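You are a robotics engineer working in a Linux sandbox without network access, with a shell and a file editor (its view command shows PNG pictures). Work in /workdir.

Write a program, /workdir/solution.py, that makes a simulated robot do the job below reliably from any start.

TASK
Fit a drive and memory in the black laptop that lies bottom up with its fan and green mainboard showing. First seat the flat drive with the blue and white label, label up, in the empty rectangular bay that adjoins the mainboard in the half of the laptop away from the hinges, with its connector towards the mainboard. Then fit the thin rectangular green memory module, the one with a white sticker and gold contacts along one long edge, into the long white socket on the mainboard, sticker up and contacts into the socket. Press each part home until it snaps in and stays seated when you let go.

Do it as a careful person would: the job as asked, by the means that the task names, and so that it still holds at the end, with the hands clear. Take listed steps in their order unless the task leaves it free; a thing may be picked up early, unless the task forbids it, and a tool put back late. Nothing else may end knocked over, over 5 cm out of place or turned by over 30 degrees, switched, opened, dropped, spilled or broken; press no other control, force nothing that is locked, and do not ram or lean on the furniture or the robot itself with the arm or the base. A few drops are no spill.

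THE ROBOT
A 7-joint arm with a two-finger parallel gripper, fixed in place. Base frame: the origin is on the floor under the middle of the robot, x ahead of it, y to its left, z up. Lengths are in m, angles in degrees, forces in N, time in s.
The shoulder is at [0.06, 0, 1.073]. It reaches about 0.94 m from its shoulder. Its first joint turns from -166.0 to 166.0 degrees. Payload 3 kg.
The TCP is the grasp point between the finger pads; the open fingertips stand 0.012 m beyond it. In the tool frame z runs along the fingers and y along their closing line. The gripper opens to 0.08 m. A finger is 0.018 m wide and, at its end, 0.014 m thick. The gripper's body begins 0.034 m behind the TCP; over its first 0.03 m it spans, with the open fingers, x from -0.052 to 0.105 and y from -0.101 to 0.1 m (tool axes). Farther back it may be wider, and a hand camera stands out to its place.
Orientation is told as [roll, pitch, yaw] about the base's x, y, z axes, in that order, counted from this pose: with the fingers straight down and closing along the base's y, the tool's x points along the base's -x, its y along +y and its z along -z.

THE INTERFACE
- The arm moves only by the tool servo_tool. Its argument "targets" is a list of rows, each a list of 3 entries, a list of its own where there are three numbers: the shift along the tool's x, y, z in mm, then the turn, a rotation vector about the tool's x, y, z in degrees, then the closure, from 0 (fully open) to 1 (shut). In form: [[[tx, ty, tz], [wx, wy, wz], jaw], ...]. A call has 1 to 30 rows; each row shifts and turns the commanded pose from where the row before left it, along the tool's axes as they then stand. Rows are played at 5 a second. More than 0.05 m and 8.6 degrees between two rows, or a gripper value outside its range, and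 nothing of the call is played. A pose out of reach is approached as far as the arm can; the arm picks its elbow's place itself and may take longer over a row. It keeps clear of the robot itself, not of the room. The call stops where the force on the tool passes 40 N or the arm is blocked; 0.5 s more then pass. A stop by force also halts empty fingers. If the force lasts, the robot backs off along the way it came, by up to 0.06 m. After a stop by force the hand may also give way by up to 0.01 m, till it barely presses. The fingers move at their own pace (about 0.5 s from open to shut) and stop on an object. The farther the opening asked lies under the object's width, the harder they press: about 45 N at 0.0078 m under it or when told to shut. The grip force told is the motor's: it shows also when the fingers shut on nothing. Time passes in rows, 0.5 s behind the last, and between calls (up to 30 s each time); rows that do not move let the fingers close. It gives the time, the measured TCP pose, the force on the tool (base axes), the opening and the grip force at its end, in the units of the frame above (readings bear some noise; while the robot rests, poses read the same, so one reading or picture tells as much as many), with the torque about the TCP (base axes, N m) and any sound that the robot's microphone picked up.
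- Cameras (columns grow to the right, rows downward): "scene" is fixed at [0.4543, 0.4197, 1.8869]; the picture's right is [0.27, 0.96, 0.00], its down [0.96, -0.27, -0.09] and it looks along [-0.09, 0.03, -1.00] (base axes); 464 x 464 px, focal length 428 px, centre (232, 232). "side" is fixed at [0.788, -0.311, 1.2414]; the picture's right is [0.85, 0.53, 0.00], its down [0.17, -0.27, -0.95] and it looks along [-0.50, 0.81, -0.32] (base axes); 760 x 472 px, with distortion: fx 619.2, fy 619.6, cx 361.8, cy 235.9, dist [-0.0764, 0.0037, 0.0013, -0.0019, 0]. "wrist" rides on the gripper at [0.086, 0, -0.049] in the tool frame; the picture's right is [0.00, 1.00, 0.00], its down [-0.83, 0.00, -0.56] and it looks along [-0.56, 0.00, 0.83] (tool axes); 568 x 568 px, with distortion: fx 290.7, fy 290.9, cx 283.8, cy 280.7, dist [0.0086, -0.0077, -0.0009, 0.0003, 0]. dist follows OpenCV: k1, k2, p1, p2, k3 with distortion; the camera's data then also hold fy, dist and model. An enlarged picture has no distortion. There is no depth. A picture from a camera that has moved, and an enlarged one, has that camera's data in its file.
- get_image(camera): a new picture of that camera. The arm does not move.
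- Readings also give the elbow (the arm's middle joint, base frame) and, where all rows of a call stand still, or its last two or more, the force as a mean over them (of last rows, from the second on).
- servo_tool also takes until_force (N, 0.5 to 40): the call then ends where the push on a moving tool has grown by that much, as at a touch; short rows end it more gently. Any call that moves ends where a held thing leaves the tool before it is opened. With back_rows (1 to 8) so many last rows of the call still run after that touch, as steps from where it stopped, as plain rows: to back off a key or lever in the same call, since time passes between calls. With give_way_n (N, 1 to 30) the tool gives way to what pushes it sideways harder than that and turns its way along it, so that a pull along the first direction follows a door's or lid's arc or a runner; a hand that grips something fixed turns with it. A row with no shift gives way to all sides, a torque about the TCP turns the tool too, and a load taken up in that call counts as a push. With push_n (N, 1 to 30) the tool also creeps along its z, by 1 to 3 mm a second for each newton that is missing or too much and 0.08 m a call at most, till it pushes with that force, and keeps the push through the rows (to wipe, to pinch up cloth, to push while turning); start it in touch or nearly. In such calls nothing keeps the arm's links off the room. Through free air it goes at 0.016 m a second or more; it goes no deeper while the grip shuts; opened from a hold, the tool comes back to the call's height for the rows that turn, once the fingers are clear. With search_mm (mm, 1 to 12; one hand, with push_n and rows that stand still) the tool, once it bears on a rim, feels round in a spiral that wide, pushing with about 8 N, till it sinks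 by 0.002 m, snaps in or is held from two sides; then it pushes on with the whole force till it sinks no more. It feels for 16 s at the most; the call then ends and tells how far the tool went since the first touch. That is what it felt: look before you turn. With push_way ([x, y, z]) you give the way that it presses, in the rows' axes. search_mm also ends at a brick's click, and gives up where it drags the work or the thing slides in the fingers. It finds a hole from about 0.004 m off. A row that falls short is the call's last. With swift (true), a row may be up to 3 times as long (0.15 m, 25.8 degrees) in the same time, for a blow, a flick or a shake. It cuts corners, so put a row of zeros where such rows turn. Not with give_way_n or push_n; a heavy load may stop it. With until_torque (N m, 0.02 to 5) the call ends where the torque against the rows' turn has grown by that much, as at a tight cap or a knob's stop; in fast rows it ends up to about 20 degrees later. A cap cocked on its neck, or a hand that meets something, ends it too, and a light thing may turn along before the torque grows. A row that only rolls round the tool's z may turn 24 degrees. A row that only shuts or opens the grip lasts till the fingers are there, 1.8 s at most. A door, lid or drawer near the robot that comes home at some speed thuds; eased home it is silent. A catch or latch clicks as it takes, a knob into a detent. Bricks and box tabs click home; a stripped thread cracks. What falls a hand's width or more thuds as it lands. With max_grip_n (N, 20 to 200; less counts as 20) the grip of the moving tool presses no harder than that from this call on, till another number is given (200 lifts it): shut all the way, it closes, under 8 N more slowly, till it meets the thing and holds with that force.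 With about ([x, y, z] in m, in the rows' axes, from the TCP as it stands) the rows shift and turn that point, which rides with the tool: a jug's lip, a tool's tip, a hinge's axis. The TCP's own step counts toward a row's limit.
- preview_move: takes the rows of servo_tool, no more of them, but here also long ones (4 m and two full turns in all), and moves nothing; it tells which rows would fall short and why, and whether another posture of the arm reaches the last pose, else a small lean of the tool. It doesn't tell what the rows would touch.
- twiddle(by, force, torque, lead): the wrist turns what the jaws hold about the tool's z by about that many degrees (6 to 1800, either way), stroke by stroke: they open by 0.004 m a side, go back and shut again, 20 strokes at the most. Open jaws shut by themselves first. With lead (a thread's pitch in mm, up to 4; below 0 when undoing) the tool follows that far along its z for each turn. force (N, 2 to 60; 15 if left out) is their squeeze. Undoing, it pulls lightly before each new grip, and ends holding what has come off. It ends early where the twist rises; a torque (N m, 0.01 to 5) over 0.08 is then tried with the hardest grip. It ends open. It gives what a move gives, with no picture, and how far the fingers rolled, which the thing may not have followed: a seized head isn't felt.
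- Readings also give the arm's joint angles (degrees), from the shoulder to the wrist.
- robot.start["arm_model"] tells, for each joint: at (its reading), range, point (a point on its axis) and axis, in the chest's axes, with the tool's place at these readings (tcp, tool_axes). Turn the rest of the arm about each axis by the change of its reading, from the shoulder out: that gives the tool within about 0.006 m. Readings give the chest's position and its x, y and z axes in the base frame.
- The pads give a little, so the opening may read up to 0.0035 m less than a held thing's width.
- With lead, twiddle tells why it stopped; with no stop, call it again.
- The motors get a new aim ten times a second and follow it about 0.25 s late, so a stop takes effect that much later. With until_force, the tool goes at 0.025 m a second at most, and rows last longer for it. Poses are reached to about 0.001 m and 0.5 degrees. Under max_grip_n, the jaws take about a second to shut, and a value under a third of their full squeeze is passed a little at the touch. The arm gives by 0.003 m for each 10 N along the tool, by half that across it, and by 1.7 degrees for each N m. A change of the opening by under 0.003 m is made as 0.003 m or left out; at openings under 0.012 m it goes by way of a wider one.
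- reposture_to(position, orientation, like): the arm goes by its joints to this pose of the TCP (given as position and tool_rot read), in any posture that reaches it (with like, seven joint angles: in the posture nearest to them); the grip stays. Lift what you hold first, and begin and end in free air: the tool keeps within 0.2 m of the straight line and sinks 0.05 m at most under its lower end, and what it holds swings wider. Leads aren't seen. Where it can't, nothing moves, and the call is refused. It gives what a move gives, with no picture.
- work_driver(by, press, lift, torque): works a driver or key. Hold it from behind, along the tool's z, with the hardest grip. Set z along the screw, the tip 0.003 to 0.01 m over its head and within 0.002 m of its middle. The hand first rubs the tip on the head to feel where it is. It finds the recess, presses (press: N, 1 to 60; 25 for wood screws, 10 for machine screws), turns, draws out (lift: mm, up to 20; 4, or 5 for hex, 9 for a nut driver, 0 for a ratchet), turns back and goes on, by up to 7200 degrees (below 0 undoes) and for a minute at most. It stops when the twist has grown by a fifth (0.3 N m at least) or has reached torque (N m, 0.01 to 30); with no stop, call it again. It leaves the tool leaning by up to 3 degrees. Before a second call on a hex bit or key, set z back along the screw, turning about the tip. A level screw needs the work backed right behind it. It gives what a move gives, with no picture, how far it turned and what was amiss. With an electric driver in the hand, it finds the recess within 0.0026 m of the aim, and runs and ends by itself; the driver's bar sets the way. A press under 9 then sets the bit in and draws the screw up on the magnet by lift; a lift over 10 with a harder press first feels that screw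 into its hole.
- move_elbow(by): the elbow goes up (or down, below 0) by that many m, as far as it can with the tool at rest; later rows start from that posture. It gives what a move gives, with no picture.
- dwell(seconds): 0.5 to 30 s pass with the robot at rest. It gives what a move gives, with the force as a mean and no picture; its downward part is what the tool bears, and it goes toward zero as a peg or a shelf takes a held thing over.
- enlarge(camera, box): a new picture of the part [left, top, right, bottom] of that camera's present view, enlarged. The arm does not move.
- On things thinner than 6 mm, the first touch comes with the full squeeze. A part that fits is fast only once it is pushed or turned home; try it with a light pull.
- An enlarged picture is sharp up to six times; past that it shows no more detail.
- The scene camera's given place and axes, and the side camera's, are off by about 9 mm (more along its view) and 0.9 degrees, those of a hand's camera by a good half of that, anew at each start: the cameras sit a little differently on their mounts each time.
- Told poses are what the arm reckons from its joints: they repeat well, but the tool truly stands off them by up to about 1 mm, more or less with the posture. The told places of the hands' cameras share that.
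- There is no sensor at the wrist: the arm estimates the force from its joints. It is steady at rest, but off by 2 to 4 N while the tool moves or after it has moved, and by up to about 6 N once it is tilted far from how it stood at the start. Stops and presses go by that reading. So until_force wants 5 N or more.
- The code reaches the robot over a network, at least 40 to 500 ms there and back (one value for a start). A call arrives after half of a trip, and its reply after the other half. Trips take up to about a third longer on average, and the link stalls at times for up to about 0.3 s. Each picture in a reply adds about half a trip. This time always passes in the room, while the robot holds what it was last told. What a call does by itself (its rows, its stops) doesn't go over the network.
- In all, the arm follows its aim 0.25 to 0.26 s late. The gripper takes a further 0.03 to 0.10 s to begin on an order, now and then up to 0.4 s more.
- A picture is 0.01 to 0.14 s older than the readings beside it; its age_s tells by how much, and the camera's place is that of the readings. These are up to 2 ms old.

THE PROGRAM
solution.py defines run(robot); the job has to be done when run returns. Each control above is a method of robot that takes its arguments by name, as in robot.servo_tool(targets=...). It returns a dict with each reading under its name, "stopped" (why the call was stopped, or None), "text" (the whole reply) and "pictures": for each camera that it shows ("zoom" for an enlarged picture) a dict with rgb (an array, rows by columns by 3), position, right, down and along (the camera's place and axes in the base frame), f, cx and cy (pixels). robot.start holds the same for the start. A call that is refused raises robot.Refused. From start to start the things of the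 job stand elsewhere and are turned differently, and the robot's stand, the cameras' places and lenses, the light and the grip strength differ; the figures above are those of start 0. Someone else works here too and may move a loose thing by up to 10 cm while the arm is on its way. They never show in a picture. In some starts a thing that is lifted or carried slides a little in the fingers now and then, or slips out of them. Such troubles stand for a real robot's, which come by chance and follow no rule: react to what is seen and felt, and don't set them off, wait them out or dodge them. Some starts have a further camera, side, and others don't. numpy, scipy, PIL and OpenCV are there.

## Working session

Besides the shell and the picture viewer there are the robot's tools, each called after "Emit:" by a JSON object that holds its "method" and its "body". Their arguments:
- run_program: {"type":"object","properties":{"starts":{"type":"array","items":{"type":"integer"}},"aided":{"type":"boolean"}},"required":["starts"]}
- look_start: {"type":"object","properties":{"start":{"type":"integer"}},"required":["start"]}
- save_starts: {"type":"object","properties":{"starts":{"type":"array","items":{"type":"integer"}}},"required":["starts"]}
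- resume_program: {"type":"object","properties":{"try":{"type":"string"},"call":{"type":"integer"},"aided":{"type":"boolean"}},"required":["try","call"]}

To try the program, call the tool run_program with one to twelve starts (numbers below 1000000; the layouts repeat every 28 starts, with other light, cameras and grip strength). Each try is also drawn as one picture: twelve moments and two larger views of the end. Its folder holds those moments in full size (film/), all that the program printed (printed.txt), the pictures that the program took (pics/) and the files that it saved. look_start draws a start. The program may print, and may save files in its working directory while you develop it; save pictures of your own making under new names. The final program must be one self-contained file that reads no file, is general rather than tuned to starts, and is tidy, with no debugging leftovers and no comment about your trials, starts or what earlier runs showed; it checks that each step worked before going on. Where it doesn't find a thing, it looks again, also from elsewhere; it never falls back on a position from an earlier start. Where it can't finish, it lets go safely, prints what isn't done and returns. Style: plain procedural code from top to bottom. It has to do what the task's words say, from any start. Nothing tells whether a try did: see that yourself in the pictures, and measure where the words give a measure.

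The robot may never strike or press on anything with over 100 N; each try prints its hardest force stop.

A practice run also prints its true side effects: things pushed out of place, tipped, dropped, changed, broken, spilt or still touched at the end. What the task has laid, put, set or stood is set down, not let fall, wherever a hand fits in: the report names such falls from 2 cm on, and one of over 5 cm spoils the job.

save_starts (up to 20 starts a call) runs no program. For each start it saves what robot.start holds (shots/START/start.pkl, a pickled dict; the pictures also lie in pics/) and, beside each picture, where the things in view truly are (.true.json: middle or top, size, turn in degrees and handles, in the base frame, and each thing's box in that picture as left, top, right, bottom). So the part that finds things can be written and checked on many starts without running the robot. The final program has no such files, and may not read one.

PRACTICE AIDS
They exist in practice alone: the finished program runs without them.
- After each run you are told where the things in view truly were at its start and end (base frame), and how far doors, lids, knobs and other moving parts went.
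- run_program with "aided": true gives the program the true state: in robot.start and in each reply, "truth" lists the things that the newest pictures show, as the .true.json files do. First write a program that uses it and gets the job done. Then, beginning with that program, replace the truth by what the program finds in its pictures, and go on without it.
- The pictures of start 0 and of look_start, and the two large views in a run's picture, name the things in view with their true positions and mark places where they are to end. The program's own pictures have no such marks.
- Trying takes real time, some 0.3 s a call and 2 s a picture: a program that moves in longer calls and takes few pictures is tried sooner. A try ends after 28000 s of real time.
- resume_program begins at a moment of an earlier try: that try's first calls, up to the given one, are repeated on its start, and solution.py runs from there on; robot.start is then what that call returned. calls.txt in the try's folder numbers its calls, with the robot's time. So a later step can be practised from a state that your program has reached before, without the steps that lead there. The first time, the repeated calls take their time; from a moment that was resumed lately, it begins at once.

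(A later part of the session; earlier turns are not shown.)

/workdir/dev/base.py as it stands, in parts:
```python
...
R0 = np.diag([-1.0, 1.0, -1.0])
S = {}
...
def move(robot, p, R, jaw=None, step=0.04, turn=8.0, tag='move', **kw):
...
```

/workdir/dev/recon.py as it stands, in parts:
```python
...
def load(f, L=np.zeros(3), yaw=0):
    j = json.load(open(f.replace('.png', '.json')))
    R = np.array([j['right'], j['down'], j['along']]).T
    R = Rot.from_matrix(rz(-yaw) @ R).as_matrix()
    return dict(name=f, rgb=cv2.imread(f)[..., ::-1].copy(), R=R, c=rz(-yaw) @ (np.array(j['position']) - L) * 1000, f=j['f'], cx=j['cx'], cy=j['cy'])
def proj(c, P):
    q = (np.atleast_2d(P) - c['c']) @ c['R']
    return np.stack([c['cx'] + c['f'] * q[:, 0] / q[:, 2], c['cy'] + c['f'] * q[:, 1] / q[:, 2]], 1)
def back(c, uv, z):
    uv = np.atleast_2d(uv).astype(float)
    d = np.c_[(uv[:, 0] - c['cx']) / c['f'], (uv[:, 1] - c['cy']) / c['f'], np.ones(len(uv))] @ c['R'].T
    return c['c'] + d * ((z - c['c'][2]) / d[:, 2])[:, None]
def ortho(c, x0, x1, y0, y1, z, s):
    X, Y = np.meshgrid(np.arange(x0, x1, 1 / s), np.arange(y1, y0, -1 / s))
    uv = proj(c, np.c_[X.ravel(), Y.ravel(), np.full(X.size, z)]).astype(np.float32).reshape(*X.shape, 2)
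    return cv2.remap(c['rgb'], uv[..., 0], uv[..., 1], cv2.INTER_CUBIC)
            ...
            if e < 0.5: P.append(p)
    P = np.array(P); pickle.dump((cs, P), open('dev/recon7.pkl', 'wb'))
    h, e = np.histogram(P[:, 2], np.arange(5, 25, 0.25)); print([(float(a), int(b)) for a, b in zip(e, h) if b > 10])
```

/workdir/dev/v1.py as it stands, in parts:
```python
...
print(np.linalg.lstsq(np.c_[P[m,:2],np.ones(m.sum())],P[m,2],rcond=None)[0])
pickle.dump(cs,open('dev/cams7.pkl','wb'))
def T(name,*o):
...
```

```bash
cd /workdir && cat > dev/v2.py <<'E'
import sys; sys.path.insert(0,'dev')
from recon import *
cs,P=pickle.load(open('dev/recon7.pkl','rb'))
m=abs(P[:,2]-13.93)<0.3
a=np.linalg.lstsq(np.c_[P[m,:2],np.ones(m.sum())],P[m,2],rcond=None)[0]; print(a)
Rl=Rot.from_rotvec([-a[1],a[0],0]).as_matrix()
for c in cs:
    c['c']=Rl@(c['c']-[0,0,a[2]])+[0,0,14]; c['R']=Rl@c['R']
pickle.dump(cs,open('dev/cams7.pkl','wb'))
def grid(o,x0,x1,y0,y1,s,st=10):
    o=o.copy()
    for x in range(x0,x1,st):
        cv2.line(o,(int((x-x0)*s),0),(int((x-x0)*s),8),(255,0,255)); cv2.putText(o,str(x),(int((x-x0)*s)-8,20),0,0.35,(255,0,255))
        for y in range(y0,y1,st): cv2.circle(o,(int((x-x0)*s),int((y1-y)*s)),1,(255,0,255),-1)
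    for y in range(y0,y1,st):
        cv2.putText(o,str(y),(2,int((y1-y)*s)+4),0,0.35,(255,0,255))
    return o
o=ortho(cs[26],-180,180,-130,130,12,5)
cv2.imwrite('pics/a.png',grid(o,-180,180,-130,130,5)[...,::-1])
E
python3 dev/v2.py
```

```text
[1.58789758e-03 4.77940045e-04 1.39670011e+01]
```

View /workdir/pics/a.png

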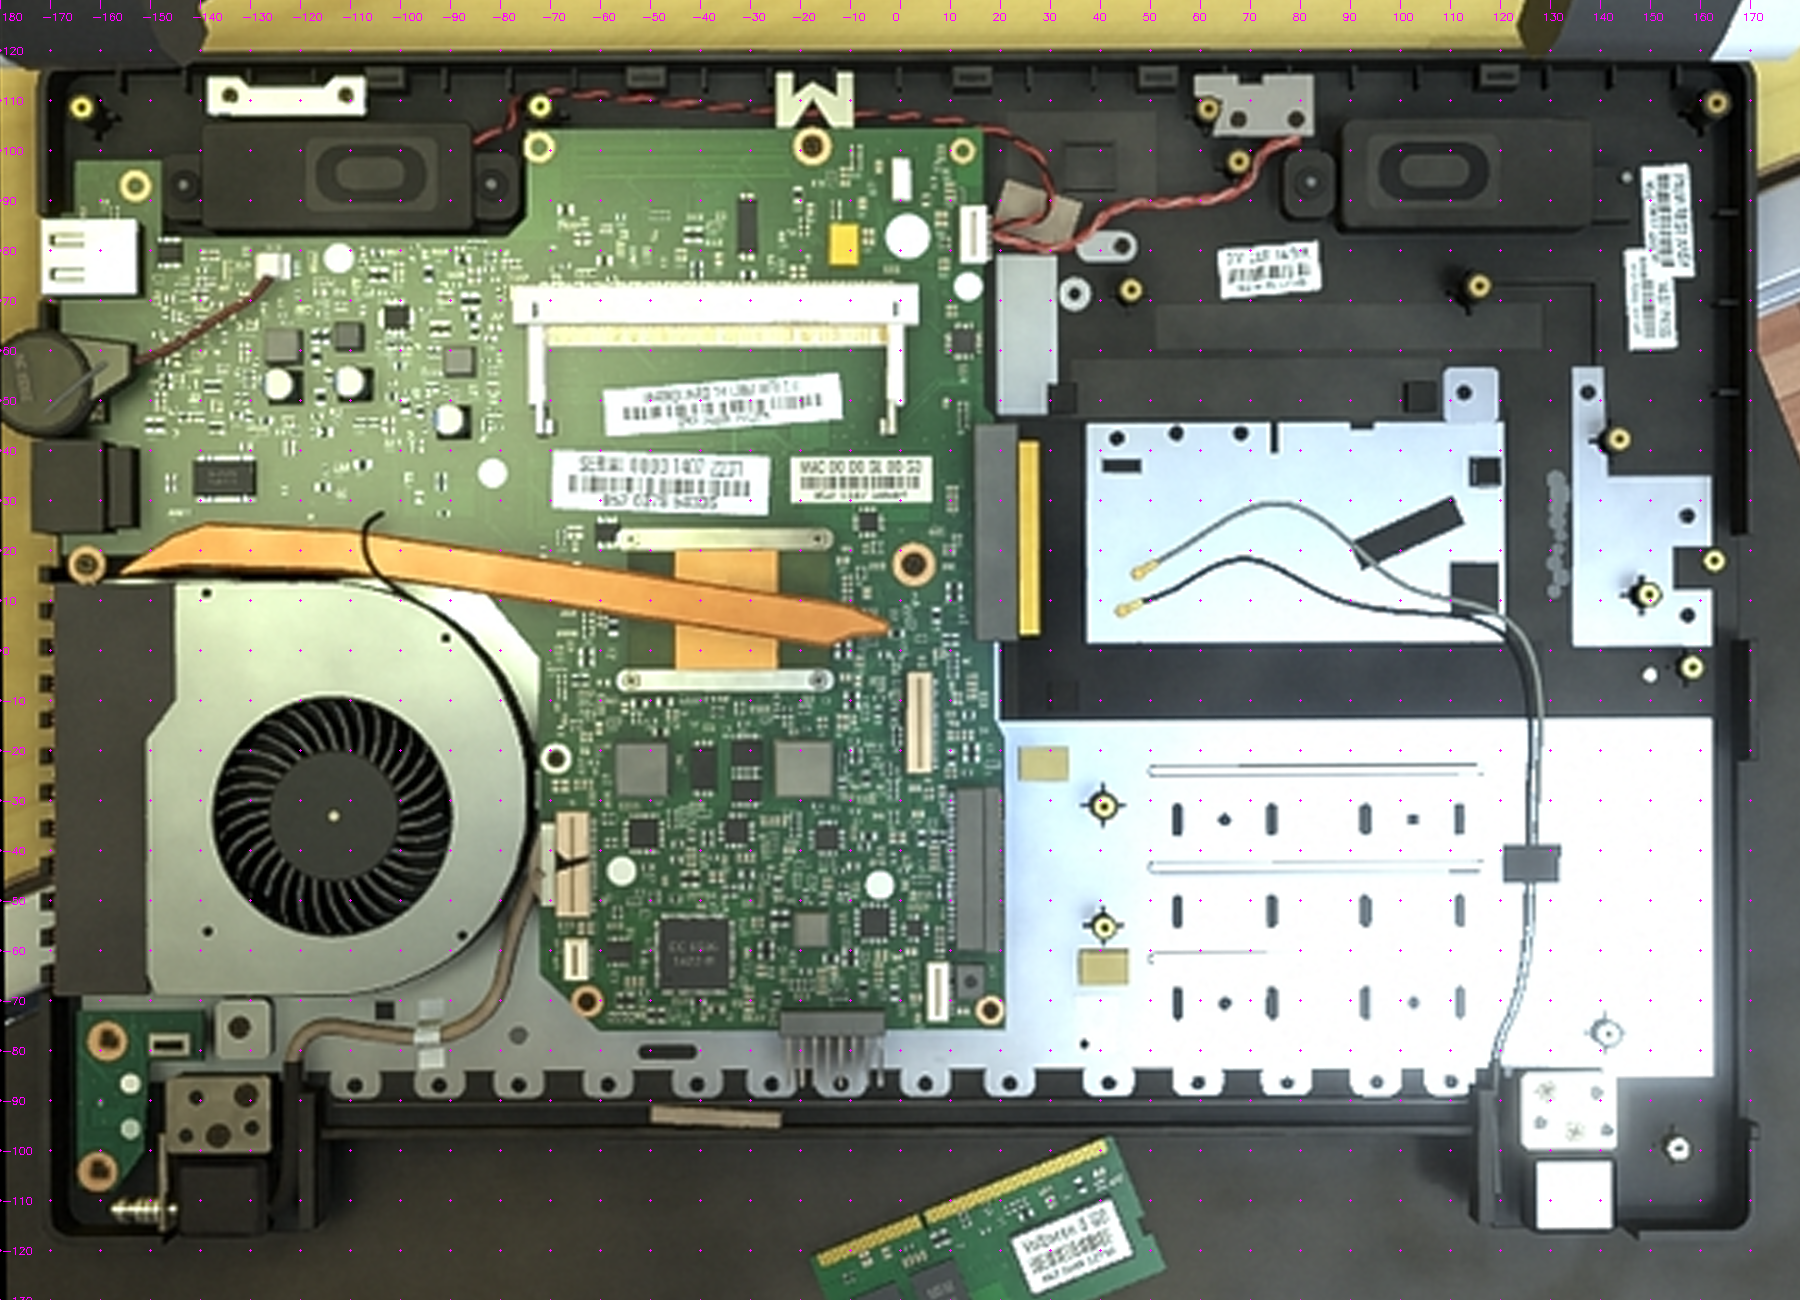

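```bash
cd /workdir && cat > dev/reach.py <<'E'
import json,glob,numpy as np
def rz(d): d=np.radians(d); return np.array([[np.cos(d),-np.sin(d)],[np.sin(d),np.cos(d)]])
out={}
for i in range(28):
    th={}
    for k in (i,i+28):
      for f in glob.glob(f'shots/{k}/pics/*.true.json'):
        for t in json.load(open(f))['things']: th.setdefault(t['name'],t)
    L=np.array(th['opened laptop']['centre'][:2]); y=th['opened laptop']['yaw']
    M=np.array(th['8 GB memory module']['centre'][:2]) if '8 GB memory module' in th else np.array(th['480 GB drive']['centre'][:2])+[0.17,-0.212]
    out[i]=dict(L=L.tolist(),yaw=y,M=M.tolist(),D=(M-[0.17,-0.212]).tolist())
    s=L+rz(y)@[-0.037,0.05]-[0.06,0]; b=L+rz(y)@[0.075,0.022]-[0.06,0]
    pts=np.array([[a,b_] for a in np.linspace(-.034,.034,20) for b_ in (-.015,.015)])@rz(-45).T+M
    q=abs((pts-L)@rz(y))-[.17,.118]; gap=np.where(q.max(1)<0,q.max(1),np.linalg.norm(np.maximum(q,0),axis=1)).min()
    print(i,y,'socket r %.3f az %.0f | bay r %.3f az %.0f | gap %.0f'%(np.linalg.norm(s),np.degrees(np.arctan2(s[1],s[0])),np.linalg.norm(b),np.degrees(np.arctan2(b[1],b[0])),gap*1000))
json.dump(out,open('dev/layouts.json','w'))
E
python3 dev/reach.py
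cat > dev/fitshape.py <<'E'
import sys; sys.path.insert(0,'dev')
from recon import *
from scipy.ndimage import gaussian_filter1d
def pts(sh,sides='NESW'):
    if len(sh)==4:
        x,y,z,r=sh; a=np.arange(16)*np.pi/8; n=np.c_[np.cos(a),np.sin(a),0*a]; return np.array([x,y,z])+r*n,n
    x,y,z,w,h,ang=sh; P=[];N=[]
    for s,n in zip('NESW',[(0,1),(1,0),(0,-1),(-1,0)]):
        if s not in sides: continue
        for t in np.linspace(-.8,.8,12):
            P.append([(n[0]+t*n[1])*w/2,(n[1]+t*n[0])*h/2,0]); N.append([*n,0])
    return np.array(P)@rz(ang).T+[x,y,z],np.array(N)@rz(ang).T
def meas(c,P,N,mix,rng,tang=0.3):
    img=c['rgb'].astype(np.float32)@np.float32(mix)
    T=np.cross(N,[0,0,1]); s=np.linspace(-rng,rng,41)
    Q=P[:,None,None]+N[:,None,None]*s[None,:,None,None]+T[:,None,None]*np.linspace(-tang,tang,5)[None,None,:,None]
    uv=proj(c,Q.reshape(-1,3)).astype(np.float32).reshape(len(P),-1,2)
    ok=((uv>1)&(uv<566)).all((1,2))
    v=cv2.remap(img,uv[...,0],uv[...,1],cv2.INTER_LINEAR).reshape(len(P),41,5).mean(2)
    px=np.linalg.norm(proj(c,P+N*0.1)-proj(c,P),axis=1)/0.1
    g=-gaussian_filter1d(v,max(1,0.8/np.median(px)/(s[1]-s[0])),axis=1,order=1,mode='nearest')
    k=g.argmax(1); ok&=(k>0)&(k<40); k=np.clip(k,1,39); i=np.arange(len(P))
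    a,b,d=g[i,k-1],g[i,k],g[i,k+1]; off=s[k]+0.5*(a-d)/(a-2*b+d-1e-9)*(s[1]-s[0])
    ok&=b/(s[1]-s[0])/px>5
    return ok,proj(c,P+N*off[:,None]),px
def fit(cs,name,sh,mix=(.33,.33,.33),sides='NESW',fix=(),rngs=(1.2,0.7,0.5)):
    sh=np.array(sh,float); s0=sh.copy()
    for rng in rngs:
        P,N=pts(sh,sides); M=[meas(c,P,N,mix,rng) for c in cs]
        def res(x):
            P,N=pts(x[:-1],sides); r=[]
            for c,(ok,uv,px) in zip(cs,M):
                r.append((((back(c,uv,x[2])-P)*N).sum(1)*px-x[-1])[ok])
            return np.concatenate(r+[(x[:-1]-s0)*[1000 if i in fix else 0.01 for i in range(len(s0))],[x[-1]*1]])
        o=least_squares(res,np.r_[sh,0],loss='cauchy',f_scale=0.4); sh=o.x[:-1]
    print(name,np.round(sh,2).tolist(),'n',len(o.fun),'med px',np.round(np.median(abs(o.fun)),2),'bias',round(o.x[-1],2)); return sh
if __name__=='__main__':
    cs=pickle.load(open('dev/cams7.pkl','rb'))
    fit(cs,'main',(-35.5,49.3,14,47,9.2,4))
    fit(cs,'serial',(-47.8,33.4,14,43,11.8,-1.7))
    fit(cs,'mac',(-7.7,34.3,14,28.3,9,0))
    for c in [(1.5,82.2,14,4.3),(13.5,72.3,14,2.8),(-81,35.2,14,2.8),(-111.6,78,14,2.9),(-55.5,-43.8,14,2.8),(-4,-46.5,14,2.8)]: fit(cs,'dot',c)
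    for c in [(2.7,17,14,4.2),(-17.6,100.4,14,3.8),(12.4,99.4,14,2.5),(-71.8,100.1,14,2.8),(-62.3,-69.8,14,3),(18,-71.5,14,3)]: fit(cs,'ring',c,(1,0,0))
    fit(cs,'tongue',(25.3,22.4,16.5,3.8,38,0),(1,0,-1),'NES',fix=(0,))
    fit(cs,'plate',(79.2,23.8,10.5,83.6,44,0))
    fit(cs,'bigplate',(91,-49.5,10.5,143,72,0),sides='NE',fix=(0,1))
    fit(cs,'topcase',(74.3,76.4,10.3,20,10,5))
    fit(cs,'cpu',(-34.5,8,15,20,24,0),(1,0,-1),'EW')
    top=[cs[i] for i in (16,17,18,19,20,21)]
    fit(top,'body',(-36.8,68.6,18.2,80.5,7.8,0),fix=(2,),sides='NEW')
    for i,x in ((18,-1.2),(20,-72.6)):
        fit([cs[i]],'arm',(x,55.5,17.4,3.3,8,0),fix=(1,2,4),sides='EW')
        fit(cs,'mark',(x,67.5,18.2,1,3,0),(-.33,-.33,-.33),rngs=(.6,.4,.4))
    for i,uvs,z in ((18,[(315,446),(273,446),(237,446),(237,545),(315,380),(273,246),(293,170),(314,170),(334,174),(334,212),(400,395),(400,446)],[17.4,17.4,18,18,17,17,17,17,16.5,16.5,16,18]),(20,[(344,448),(386,449),(425,450),(424,547),(344,380),(386,247),(365,172),(344,172),(323,176),(323,213),(200,397),(200,448)],[17.4,17.4,18,18,17,17,17,17,16.5,16.5,16,18])):
        print([np.round(back(cs[i],uv,zz)[0],2).tolist() for uv,zz in zip(uvs,z)])
E
python3 dev/fitshape.py
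```

```text
0 -162.0 socket r 0.738 az 40 | bay r 0.648 az 46 | gap 62
1 -148.0 socket r 0.800 az 45 | bay r 0.699 az 49 | gap 126
2 52.0 socket r 0.672 az 49 | bay r 0.786 az 47 | gap 16
3 148.0 socket r 0.617 az 42 | bay r 0.625 az 53 | gap 48
4 139.0 socket r 0.669 az 49 | bay r 0.705 az 58 | gap 71
5 -46.0 socket r 0.736 az 45 | bay r 0.715 az 36 | gap 145
6 -146.0 socket r 0.808 az 49 | bay r 0.708 az 53 | gap 73
7 -67.0 socket r 0.598 az 52 | bay r 0.525 az 43 | gap -18
8 33.0 socket r 0.667 az 51 | bay r 0.767 az 47 | gap 50
9 -167.0 socket r 0.755 az 44 | bay r 0.678 az 51 | gap 73
10 50.0 socket r 0.577 az 45 | bay r 0.691 az 43 | gap 16
11 45.0 socket r 0.670 az 53 | bay r 0.778 az 50 | gap 107
12 28.0 socket r 0.645 az 54 | bay r 0.738 az 48 | gap 48
13 -150.0 socket r 0.667 az 37 | bay r 0.561 az 41 | gap -0
14 -149.0 socket r 0.713 az 38 | bay r 0.606 az 42 | gap 32
15 -141.0 socket r 0.700 az 47 | bay r 0.595 az 52 | gap 22
16 143.0 socket r 0.665 az 37 | bay r 0.670 az 47 | gap 49
17 23.0 socket r 0.705 az 50 | bay r 0.796 az 45 | gap 59
18 30.0 socket r 0.616 az 54 | bay r 0.710 az 49 | gap 34
19 -147.0 socket r 0.804 az 38 | bay r 0.695 az 41 | gap 84
20 116.0 socket r 0.712 az 44 | bay r 0.779 az 51 | gap 119
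21 -102.0 socket r 0.798 az 43 | bay r 0.691 az 40 | gap 110
22 119.0 socket r 0.612 az 45 | bay r 0.677 az 54 | gap 68
23 -41.0 socket r 0.692 az 51 | bay r 0.670 az 41 | gap 97
24 -129.0 socket r 0.705 az 40 | bay r 0.590 az 41 | gap 13
25 50.0 socket r 0.680 az 52 | bay r 0.792 az 50 | gap 15
26 56.0 socket r 0.650 az 46 | bay r 0.765 az 45 | gap 33
27 36.0 socket r 0.655 az 42 | bay r 0.764 az 39 | gap 45
main [-35.42, 49.01, 14.01, 46.84, 8.98, 4.14] n 848 med px 0.16 bias 0.15
serial [-47.84, 33.53, 13.99, 42.89, 11.5, -1.84] n 747 med px 0.14 bias 0.06
mac [-7.99, 34.15, 14.01, 27.88, 8.96, 0.16] n 1090 med px 0.18 bias 0.17
dot [1.37, 82.49, 13.97, 4.34] n 272 med px 0.19 bias 0.11
dot [13.35, 72.56, 13.95, 2.7] n 344 med px 0.21 bias 0.17
dot [-81.24, 35.44, 13.89, 2.8] n 177 med px 0.13 bias 0.04
dot [-111.78, 78.21, 13.66, 2.92] n 53 med px 0.08 bias 0.01
dot [-55.47, -43.69, 13.97, 2.86] n 85 med px 0.11 bias 0.02
dot [-4.19, -46.48, 13.96, 2.85] n 101 med px 0.11 bias -0.0
ring [2.51, 17.22, 13.99, 4.2] n 356 med px 0.12 bias 0.07
ring [-17.61, 100.4, 14.03, 3.71] n 226 med px 0.13 bias 0.08
ring [12.3, 99.45, 14.04, 2.4] n 202 med px 0.17 bias 0.06
ring [-71.92, 100.23, 14.02, 3.02] n 158 med px 0.12 bias 0.06
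ring [-62.34, -69.57, 14.09, 3.09] n 66 med px 0.1 bias -0.0
ring [17.79, -71.36, 14.05, 2.77] n 67 med px 0.17 bias 0.04
tongue [25.3, 22.25, 16.32, 3.56, 37.96, 0.18] n 618 med px 0.12 bias 0.1
plate [79.31, 23.92, 10.54, 83.82, 43.89, 0.16] n 569 med px 0.17 bias 0.0
bigplate [91.0, -49.5, 10.37, 144.33, 71.1, 0.17] n 158 med px 0.13 bias 0.05
topcase [74.18, 76.72, 10.26, 19.97, 9.51, 5.14] n 487 med px 0.1 bias 0.14
cpu [-34.6, 8.0, 15.35, 20.63, 24.0, 0.1] n 171 med px 0.2 bias -0.04
body [-36.49, 68.23, 18.2, 79.92, 7.61, 0.21] n 157 med px 0.14 bias -0.69
arm [-1.09, 55.5, 17.4, 3.29, 8.0, 0.22] n 31 med px 0.02 bias -0.0
mark [-1.1, 67.04, 18.37, 0.99, 3.01, 0.14] n 1027 med px 0.19 bias -0.13
arm [-71.8, 55.5, 17.4, 3.35, 8.0, 0.14] n 31 med px 0.03 bias -0.0
mark [-71.84, 66.85, 18.33, 0.98, 2.97, -0.14] n 631 med px 0.18 bias -0.03
[[-2.75, 64.43, 17.4], [0.55, 64.42, 17.4], [3.37, 64.35, 18.0], [3.39, 72.12, 18.0], [-2.77, 59.25, 17.0], [0.53, 48.66, 17.0], [-1.06, 42.66, 17.0], [-2.72, 42.66, 17.0], [-4.31, 42.95, 16.5], [-4.31, 45.97, 16.5], [-9.55, 60.52, 16.0], [-9.41, 64.38, 18.0]]
[[-70.17, 64.18, 17.4], [-73.46, 64.26, 17.4], [-76.48, 64.29, 18.0], [-76.4, 71.87, 18.0], [-70.18, 58.86, 17.0], [-73.49, 48.39, 17.0], [-71.84, 42.48, 17.0], [-70.18, 42.48, 17.0], [-68.54, 42.76, 16.5], [-68.54, 45.69, 16.5], [-58.79, 60.26, 16.0], [-58.89, 64.13, 18.0]]
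```

```bash
cd /workdir && cat > dev/v3.py <<'E'
import sys; sys.path.insert(0,'dev')
from fitshape import *
x=np.array([-2.79,-4.06,-4.88,3.98,1.92,-0.53])
def ld(f,o):
    c=load(f,np.array(o),-45)
    return dict(c,R=c['R']@Rot.from_rotvec(x[3:6]/1000).as_matrix(),c=c['c']+c['R']@x[:3],f=c['f'])
D=[0.1131,0.5657,0.8]; M=[0.2828,0.3536,0.8]
d=[ld('runs/005_start7/pics/002_zoom.png',D),ld('runs/004_start7/pics/004_zoom.png',D),ld('runs/004_start7/pics/008_zoom.png',D)]
m=[ld('runs/005_start7/pics/004_zoom.png',M),ld('runs/005_start7/pics/034_zoom.png',M)]
def grid(o,x0,x1,y0,y1,s,st=10):
    o=o.copy()
    for x in range(x0,x1,st):
        cv2.putText(o,str(x),(int((x-x0)*s)-8,20),0,0.35,(255,0,255))
        for y in range(y0,y1,st): cv2.circle(o,(int((x-x0)*s),int((y1-y)*s)),1,(255,0,255),-1)
    for y in range(y0,y1,st):
        cv2.putText(o,str(y),(2,int((y1-y)*s)+4),0,0.35,(255,0,255))
    return o
if __name__=='__main__':
  a=grid(ortho(d[0],-60,60,-40,40,7,8),-60,60,-40,40,8)
  b=grid(ortho(m[0],-40,40,-20,20,1,12),-40,40,-20,20,12,5)
  cv2.imwrite('pics/a.png',np.vstack([a,b])[...,::-1])
E
python3 dev/v3.py
```

```text
(no output)
```

View /workdir/pics/a.png

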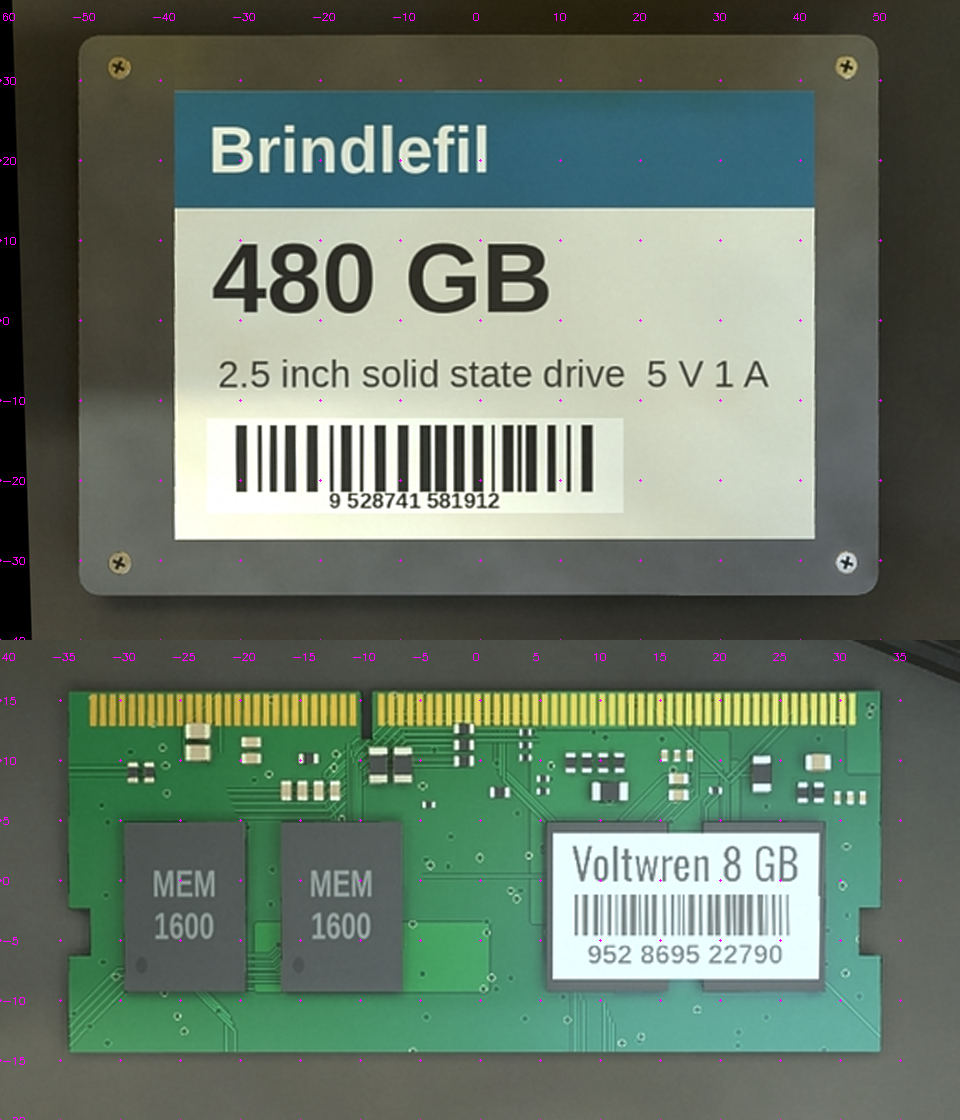

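```bash
cd /workdir && cat > dev/v4.py <<'E'
import sys; sys.path.insert(0,'dev')
from v3 import *
G=(-.5,1,-.5)
fit(d[:1],'outline',(-0.1,0.65,7,100,70,0),fix=(2,))
fit(d[:1],'white',(1.8,-6.6,7.1,80,41.4,0),fix=(2,))
fit(d[:1],'blue',(1.8,21.4,7.1,80,14.6,0),(-1,0,1),fix=(2,))
fit(m[:1],'outline',(-0.45,0.75,1,67.6,30,0),(-1,1,0),fix=(2,))
fit(m[:1],'sticker',(17.15,-2.1,2.1,22,12,0),fix=(2,))
for x in (-24.6,-11.6): fit(m[:1],'chip',(x,-2.1,2,10,14,0),(1,-1,0),fix=(2,))
fit(m[:1],'gold',(11.4,14.2,1,39.6,2.6,0),(1,0,-1),'NS',fix=(0,2,3))
c=m[1]
o=ortho(c,-40,40,-20,20,1,16); o2=ortho(c,-40,40,-20,20,2.1,16)
cv2.imwrite('pics/a.png',np.vstack([grid(o,-40,40,-20,20,16,5),grid(o2,-40,40,-20,20,16,5)])[...,::-1])
E
python3 dev/v4.py
```

```text
outline [-0.22, 0.67, 7.0, 99.97, 70.02, 0.03] n 55 med px 0.07 bias 0.01
white [1.77, -6.65, 7.1, 79.95, 41.37, 0.04] n 55 med px 0.02 bias 0.0
blue [1.75, 21.34, 7.1, 79.93, 14.58, 0.04] n 55 med px 0.03 bias -0.0
outline [-0.47, 0.79, 1.0, 67.65, 30.18, 0.02] n 51 med px 0.02 bias -0.0
sticker [17.03, -2.25, 2.1, 22.05, 12.09, 0.01] n 55 med px 0.01 bias -0.0
chip [-24.44, -2.32, 2.0, 10.24, 14.2, 0.13] n 55 med px 0.06 bias -0.0
chip [-11.49, -2.35, 2.0, 10.13, 14.32, -0.07] n 55 med px 0.07 bias -0.0
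gold [11.4, 14.23, 1.0, 39.6, 2.63, 0.04] n 31 med px 0.05 bias 0.0
```

View /workdir/pics/a.png

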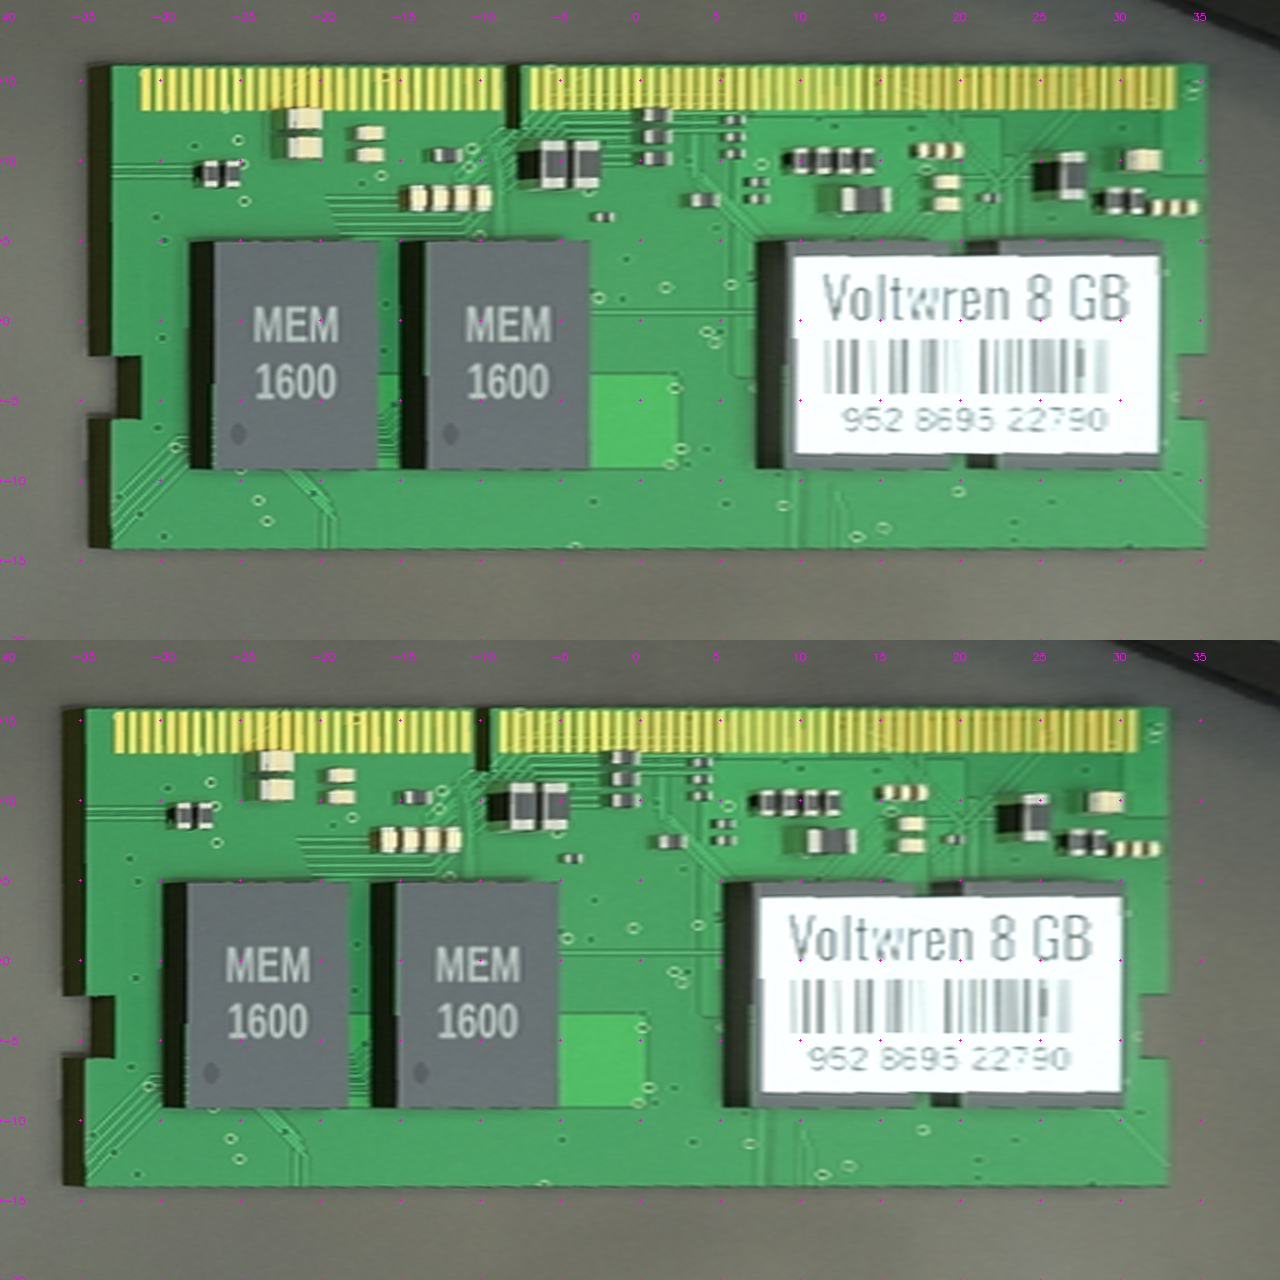

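```bash
cd /workdir && cat dev/base.py > solution.py; cat >> solution.py <<'E'

def short(r, tag=''):
    S['last'] = r
    print(tag, r['t'], np.round(np.array(r['position'])*1000,1), r['tool_rot'], 'F', r['wrist_force'], r['gripper_width'], r['stopped'])
    return r
def run(robot):
    S['last'] = robot.start; S['jaw'] = 0
    move(robot, [0.25, 0.45, 0.85], R0)
    Z=[0,0,0]
    for i in range(2): short(robot.servo_tool(targets=[[Z, Z, 0]]), 'zero')
    for i in range(6): short(robot.servo_tool(targets=[[[0, 0.2, 0], Z, 0]]), 'y+.2')
    for i in range(6): short(robot.servo_tool(targets=[[[0, -0.5, 0], Z, 0]]), 'y-.5')
    for i in range(4): short(robot.servo_tool(targets=[[[1, 0, 0], Z, 0]]), 'x 1')
    for i in range(4): short(robot.servo_tool(targets=[[Z, [0, 0, 0.2], 0]]), 'rz .2')
    for i in range(4): short(robot.servo_tool(targets=[[Z, [0, 0, -0.2], 0]]), 'rz -.2')
    move(robot, [0.25, 0.45, 0.82], R0, jaw=0.5)
    r = short(robot.servo_tool(targets=[[[0, 0, 1], Z, .5]] * 20, until_force=5), 'touch'); print(r['text'])
    r = short(robot.servo_tool(targets=[[Z, Z, .5]] * 2), 'zero'); print(r['text'])
    for i in range(4): short(robot.servo_tool(targets=[[[0, 0, 1], Z, .5]]), 'z+1')
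    for i in range(9): short(robot.servo_tool(targets=[[[0, 0, -1], Z, .5]]), 'z-1')
    r = short(robot.servo_tool(targets=[[Z, Z, .5]] * 10, push_n=6), 'push6'); print(r['text'])
    r = short(robot.servo_tool(targets=[[Z, Z, .5]] * 2), 'zero')
    r = short(robot.servo_tool(targets=[[Z, Z, 1]] * 2), 'shut')
    move(robot, [0.25, 0.45, 0.85], R0)
    print(robot.preview_move(targets=[[[-500, 100, 0], Z, 0]]))
E
```

```text
(no output)
```

Emit:
{"method": "run_program", "body": {"starts": [0], "aided": true}}

```text
start 0: the program ran to its end; ended at 43 s after 48 calls; force stops 1, the hardest at 40 N; side effects: none; picture: runs/006_start0/film.png
truly, at the start (base frame, m): opened laptop middle [0.578, 0.507, 0.814], turned -162.0 degrees; 480 GB drive middle [0.184, 0.566, 0.803], turned -45.0 degrees
truly, at the end (base frame, m): opened laptop middle [0.578, 0.507, 0.814], turned -162.0 degrees; 480 GB drive middle [0.184, 0.566, 0.803], turned -45.0 degrees; 8 GB memory module middle [0.354, 0.354, 0.801], turned -45.0 degrees; grey aerial lead middle [0.483, 0.471, 0.811]; black aerial lead middle [0.484, 0.477, 0.811]; usb board middle [0.373, 0.692, 0.803], turned 174.0 degrees; laptop lid middle [0.58, 0.499, 0.803], turned to -0.0 degrees (shut 0.0, open 135.0); middle top drawer middle [0.467, 0.658, 0.623], slid to 0.0 (shut 0.0, open 0.34); power jack board middle [0.509, 0.774, 0.803], turned -113.0 degrees; cooling fan middle [0.674, 0.573, 0.814], turned to -0.0 degrees (shut 0.0, open 360.0); wireless card middle [0.679, 0.328, 0.801], turned -33.0 degrees
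truly, parts that move: laptop lid turns from 0 (shut) to 135 (open) degrees: -0 at the start, -0 to -0 on the way, -0 at the end; middle top drawer slides from 0 (shut) to 340 (open) mm: 0 at the start, 0 to 0 on the way, 0 at the end; cooling fan turns from 0 (shut) to 360 (open) degrees: -0 at the start, -0 to -0 on the way, -0 at the end
 row 1: the force on the tool passed its limit at 40 N (the readings are from after the stop); the commanded pose is now the measured one
move t 43.3 p [0.2507, 0.4509, 0.8496] rot [0.0, 0.0, -0.1] F [-0.3, -0.5, -1.0] T [0.1, -0.21, -0.14] w 0.0399 0.1 stop None q [28.6, 17.0, 36.1, 138.9, -20.8, 28.8, 81.9]
   err mm [ 0.7  0.9 -0.4] deg [ 0.   0.  -0.1] []
{'stopped': None, 'text': 'would fall short: row 1 (row 1: the arm is stretched; short by 0.086 m and 0.0 degrees; no clear posture reaches the last pose from here)', 'would fall short': 'row 1 (row 1: the arm is stretched; short by 0.086 m and 0.0 degrees; no clear posture reaches the last pose from here)', 'truth': [{'name': 'opened laptop', 'centre': [0.578, 0.507, 0.814], 'size': [0.34, 0.236, 0.014], 'yaw': -162.0, 'tilt': 0, 'foot_top_z': [0.807, 0.821]}, {'name': '480 GB drive', 'centre': [0.184, 0.566, 0.803], 'size': [0.1, 0.07, 0.007], 'yaw': -45.0, 'tilt': 0, 'foot_top_z': [0.8, 0.807]}, {'name': '8 GB memory module', 'centre': [0.354, 0.354, 0.801], 'size': [0.068, 0.03, 0.002], 'yaw': -45.0, 'tilt': 0, 'foot_top_z': [0.8, 0.802]}, {'name': 'grey aerial lead', 'centre': [0.483, 0.471, 0.811], 'corners': [[0.534, 0.475, 0.811], [0.444, 0.504, 0.811], [0.452, 0.476, 0.811], [0.517, 0.457, 0.811]], 'top_z': 0.811}, {'name': 'black aerial lead', 'centre': [0.484, 0.477, 0.811], 'corners': [[0.534, 0.483, 0.811], [0.445, 0.505, 0.811], [0.458, 0.471, 0.811], [0.521, 0.471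, 0.811]], 'top_z': 0.811}, {'name': 'usb board', 'centre': [0.373, 0.692, 0.803], 'size': [0.034, 0.11, 0.006], 'yaw': 174.0, 'tilt': 0, 'foot_top_z': [0.8, 0.806]}, {'name': 'laptop lid', 'centre': [0.58, 0.499, 0.803], 'handles': [[0.614, 0.395, 0.803]], 'moves': 'turns', 'axis': [0.95, 0.31, 0.0], 'pivot': [0.543, 0.613, 0.806], 'now': -0.0, 'shut_open': [0.0, 135.0]}, {'name': 'middle top drawer', 'centre': [0.467, 0.658, 0.623], 'handles': [[0.346, 0.537, 0.722]], 'moves': 'slides', 'axis': [-0.71, -0.71, 0.0], 'now': 0.0, 'shut_open': [0.0, 0.34]}, {'name': 'power jack board', 'centre': [0.509, 0.774, 0.803], 'size': [0.028, 0.043, 0.007], 'yaw': -113.0, 'tilt': 0, 'foot_top_z': [0.8, 0.807]}, {'name': 'cooling fan', 'centre': [0.674, 0.573, 0.814], 'moves': 'turns', 'axis': [0.0, 0.0, 1.0], 'pivot': [0.674, 0.573, 0.814], 'now': -0.0, 'shut_open': [0.0, 360.0]}, {'name': 'wireless card', 'centre': [0.679, 0.328, 0.801], 'size': [0.027, 0.03, 0.003], 'yaw': -33.0, 'tilt': 0, 'foot_top_z': [0.8, 0.803]}], 'pictures': {}}
```

```bash
cd /workdir; head -42 runs/006_start0/printed.txt | cut -c1-200
```

```text
move t 2.5 p [0.2504, 0.4504, 0.8494] rot [0.0, 0.2, 0.0] F [-1.3, -1.2, 0.7] T [0.02, -0.17, 0.02] w 0.08 0.0 stop None q [27.9, 17.1, 36.7, 138.9, -21.0, 29.0, 81.9]
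   err mm [ 0.4  0.4 -0.6] deg [0.  0.2 0. ] []
zero 3.3 [250.  450.2 849.7] [0.0, 0.1, 0.0] F [-1.1, -1.3, 0.1] 0.08 None
zero 4.1 [249.9 450.2 849.7] [0.0, 0.1, 0.0] F [-1.1, -1.2, 0.2] 0.08 None
y+.2 4.8 [249.9 450.2 849.7] [0.0, 0.1, 0.0] F [-1.0, -1.1, 0.3] 0.08 None
y+.2 5.6 [250.1 451.1 849.5] [0.0, 0.1, 0.0] F [-0.9, -0.7, 0.6] 0.08 None
y+.2 6.4 [250.1 451.1 849.5] [0.0, 0.1, 0.0] F [-0.9, -0.6, 0.6] 0.08 None
y+.2 7.1 [250.1 451.1 849.5] [0.0, 0.1, 0.0] F [-1.1, -0.4, 0.6] 0.08 None
y+.2 7.9 [250.1 451.1 849.5] [0.0, 0.1, 0.0] F [-0.7, -0.8, 0.6] 0.08 None
y+.2 8.7 [250.1 451.1 849.5] [0.0, 0.1, 0.0] F [-0.9, -0.8, 0.8] 0.08 None
y-.5 9.4 [250.1 451.1 849.5] [0.0, 0.1, 0.0] F [-1.0, -0.8, 0.8] 0.08 None
y-.5 10.2 [250.1 451.1 849.5] [0.0, 0.1, 0.0] F [-1.1, -0.8, 0.6] 0.08 None
y-.5 11.0 [249.9 450.3 849.8] [0.0, 0.1, 0.0] F [-0.9, 0.3, 0.3] 0.08 None
y-.5 11.7 [249.9 450.3 849.7] [0.0, 0.1, 0.0] F [-1.0, 0.0, 0.2] 0.08 None
y-.5 12.5 [249.5 449.3 849.7] [0.0, 0.1, 0.0] F [-1.0, 0.5, 0.5] 0.08 None
y-.5 13.3 [249.5 449.4 849.8] [0.0, 0.1, 0.0] F [-0.9, 0.6, 0.3] 0.08 None
x 1 14.0 [248.4 448.4 849.8] [0.0, 0.1, 0.0] F [0.9, 0.8, -0.2] 0.08 None
x 1 14.8 [247.4 448.6 849.6] [0.0, 0.1, 0.0] F [1.3, 0.1, -0.5] 0.08 None
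x 1 15.6 [246.6 449.1 849.6] [0.0, 0.1, 0.0] F [1.0, -0.7, -0.4] 0.08 None
x 1 16.3 [246.7 449.1 849.7] [0.0, 0.1, 0.0] F [1.1, -0.8, -0.3] 0.08 None
rz .2 17.1 [246.7 449.1 849.6] [0.0, 0.1, 0.0] F [1.0, -0.7, -0.8] 0.08 None
rz .2 17.9 [246.7 449.1 849.6] [0.0, 0.1, 0.0] F [1.2, -0.8, -0.5] 0.08 None
rz .2 18.6 [245.5 449.3 849.7] [0.0, 0.1, -0.6] F [1.0, -0.2, -0.7] 0.08 None
rz .2 19.4 [245.6 449.4 849.8] [0.0, 0.1, -0.5] F [1.0, -0.2, -0.6] 0.08 None
rz -.2 20.1 [245.5 449.4 849.8] [0.0, 0.1, -0.5] F [0.8, -0.3, -0.6] 0.08 None
rz -.2 20.9 [245.5 449.4 849.8] [0.0, 0.1, -0.5] F [1.0, -0.3, -0.6] 0.08 None
rz -.2 21.7 [245.6 449.3 849.8] [0.0, 0.1, 0.0] F [0.6, 0.7, 0.0] 0.08 None
rz -.2 22.4 [245.5 449.3 849.7] [0.0, 0.1, 0.0] F [0.7, 0.7, 0.3] 0.08 None
move t 23.7 p [0.2503, 0.4492, 0.8202] rot [0.0, 0.1, 0.0] F [-0.4, -0.9, -1.2] T [0.22, -0.07, 0.1] w 0.04 0.1 stop None q [31.3, 21.5, 32.2, 138.3, -26.7, 25.7, 86.1]
   err mm [ 0.3 -0.8  0.2] deg [0.  0.1 0. ] []
touch 26.5 [250.6 449.7 811.9] [0.0, 0.1, 0.0] F [-0.4, -0.8, 1.2] 0.04 stopped in row 11: the force on the tool changed by as much as was asked; the commanded pose now lies on the row's line, as far 
t: 26.5
position: [0.2506, 0.4497, 0.8119]
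tool_rot: [0.0, 0.1, 0.0]
wrist_force: [-0.4, -0.8, 1.2]
ft_torque: [0.08, -0.17, 0.12]
gripper_width: 0.04
gripper_force: 0.0
joint angles: [32.4, 22.9, 30.8, 137.8, -28.1, 24.9, 87.1]
elbow: [0.196, 0.136, 1.337]
joints allow a turn about the tool's z of: [90.0, -320.0]
chest position: [-0.0002, 0.0, 1.0731]
```

```bash
cd /workdir; tail -n +44 runs/006_start0/printed.txt | grep -v -E '^(chest|elbow|joint|gripper|ft_|tool_rot|position|t:|wrist_f)' | cut -c1-420
```

```text
stopped in row 11: the force on the tool changed by as much as was asked; the commanded pose now lies on the row's line, as far along as the tool got
zero 27.5 [250.6 449.7 811.9] [0.0, 0.1, 0.0] F [-0.3, -0.7, 1.0] 0.04 None
mean force: [-0.38, -0.8, 1.03]
z+1 28.2 [250.6 449.9 811.9] [0.0, 0.1, 0.0] F [-0.5, -1.5, 3.6] 0.04 None
z+1 29.0 [250.6 449.8 811.9] [0.0, 0.0, 0.0] F [-0.1, 0.2, 5.8] 0.0398 None
z+1 29.8 [250.6 449.9 811.9] [0.0, 0.1, 0.0] F [-1.0, -3.1, 8.8] 0.0398 None
z+1 30.6 [250.6 449.9 811.9] [0.0, 0.0, 0.0] F [-1.5, -4.1, 12.4] 0.0398 None
z-1 31.4 [250.6 449.9 811.9] [0.0, 0.1, 0.0] F [-1.3, -3.1, 9.0] 0.0398 None
z-1 32.1 [250.6 449.9 811.9] [0.0, 0.1, 0.0] F [-0.8, -2.0, 6.3] 0.0398 None
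z-1 32.9 [250.6 450.  811.9] [0.0, 0.1, 0.0] F [-0.4, -0.9, 3.5] 0.04 None
z-1 33.7 [250.5 449.4 812. ] [0.0, 0.1, -0.1] F [-0.1, -0.8, 0.3] 0.04 None
z-1 34.4 [250.6 449.7 813.2] [0.0, 0.1, -0.1] F [-0.2, -0.9, -1.4] 0.04 None
z-1 35.2 [250.8 449.2 813.9] [0.0, 0.1, -0.1] F [-0.9, -0.5, -1.0] 0.04 None
z-1 36.0 [250.6 449.5 814.8] [0.0, 0.1, 0.0] F [-0.3, -0.3, -1.6] 0.04 None
z-1 36.7 [250.6 449.2 815.8] [0.0, 0.1, 0.0] F [-1.1, -1.3, -1.8] 0.04 None
z-1 37.5 [250.8 449.2 816.9] [0.0, 0.1, 0.0] F [-0.4, -1.4, -2.2] 0.04 None
push6 40.1 [249.8 450.  812. ] [0.0, 0.1, 0.0] F [-2.3, -1.8, 5.5] 0.04 None
mean force: [-1.97, -1.87, 4.85]
zero 41.1 [249.8 450.  812. ] [0.0, 0.1, 0.0] F [-2.3, -1.8, 5.8] 0.04 None
shut 42.0 [250.3 449.5 811.8] [-0.1, 0.1, -0.1] F [-2.3, -3.9, 6.0] 0.0183 stopped in row 1: the force on the tool passed its limit at 40 N (the readings are from after the stop); the commanded pose is now the measured one
move t 43.3 p [0.2507, 0.4509, 0.8496] rot [0.0, 0.0, -0.1] F [-0.3, -0.5, -1.0] T [0.1, -0.21, -0.14] w 0.0399 0.1 stop None q [28.6, 17.0, 36.1, 138.9, -20.8, 28.8, 81.9]
   err mm [ 0.7  0.9 -0.4] deg [ 0.   0.  -0.1] []
{'stopped': None, 'text': 'would fall short: row 1 (row 1: the arm is stretched; short by 0.086 m and 0.0 degrees; no clear posture reaches the last pose from here)', 'would fall short': 'row 1 (row 1: the arm is stretched; short by 0.086 m and 0.0 degrees; no clear posture reaches the last pose from here)', 'truth': [{'name': 'opened laptop', 'centre': [0.578, 0.507, 0.814], 'size': [0.34, 0.236, 0.014], 'yaw': -162
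```

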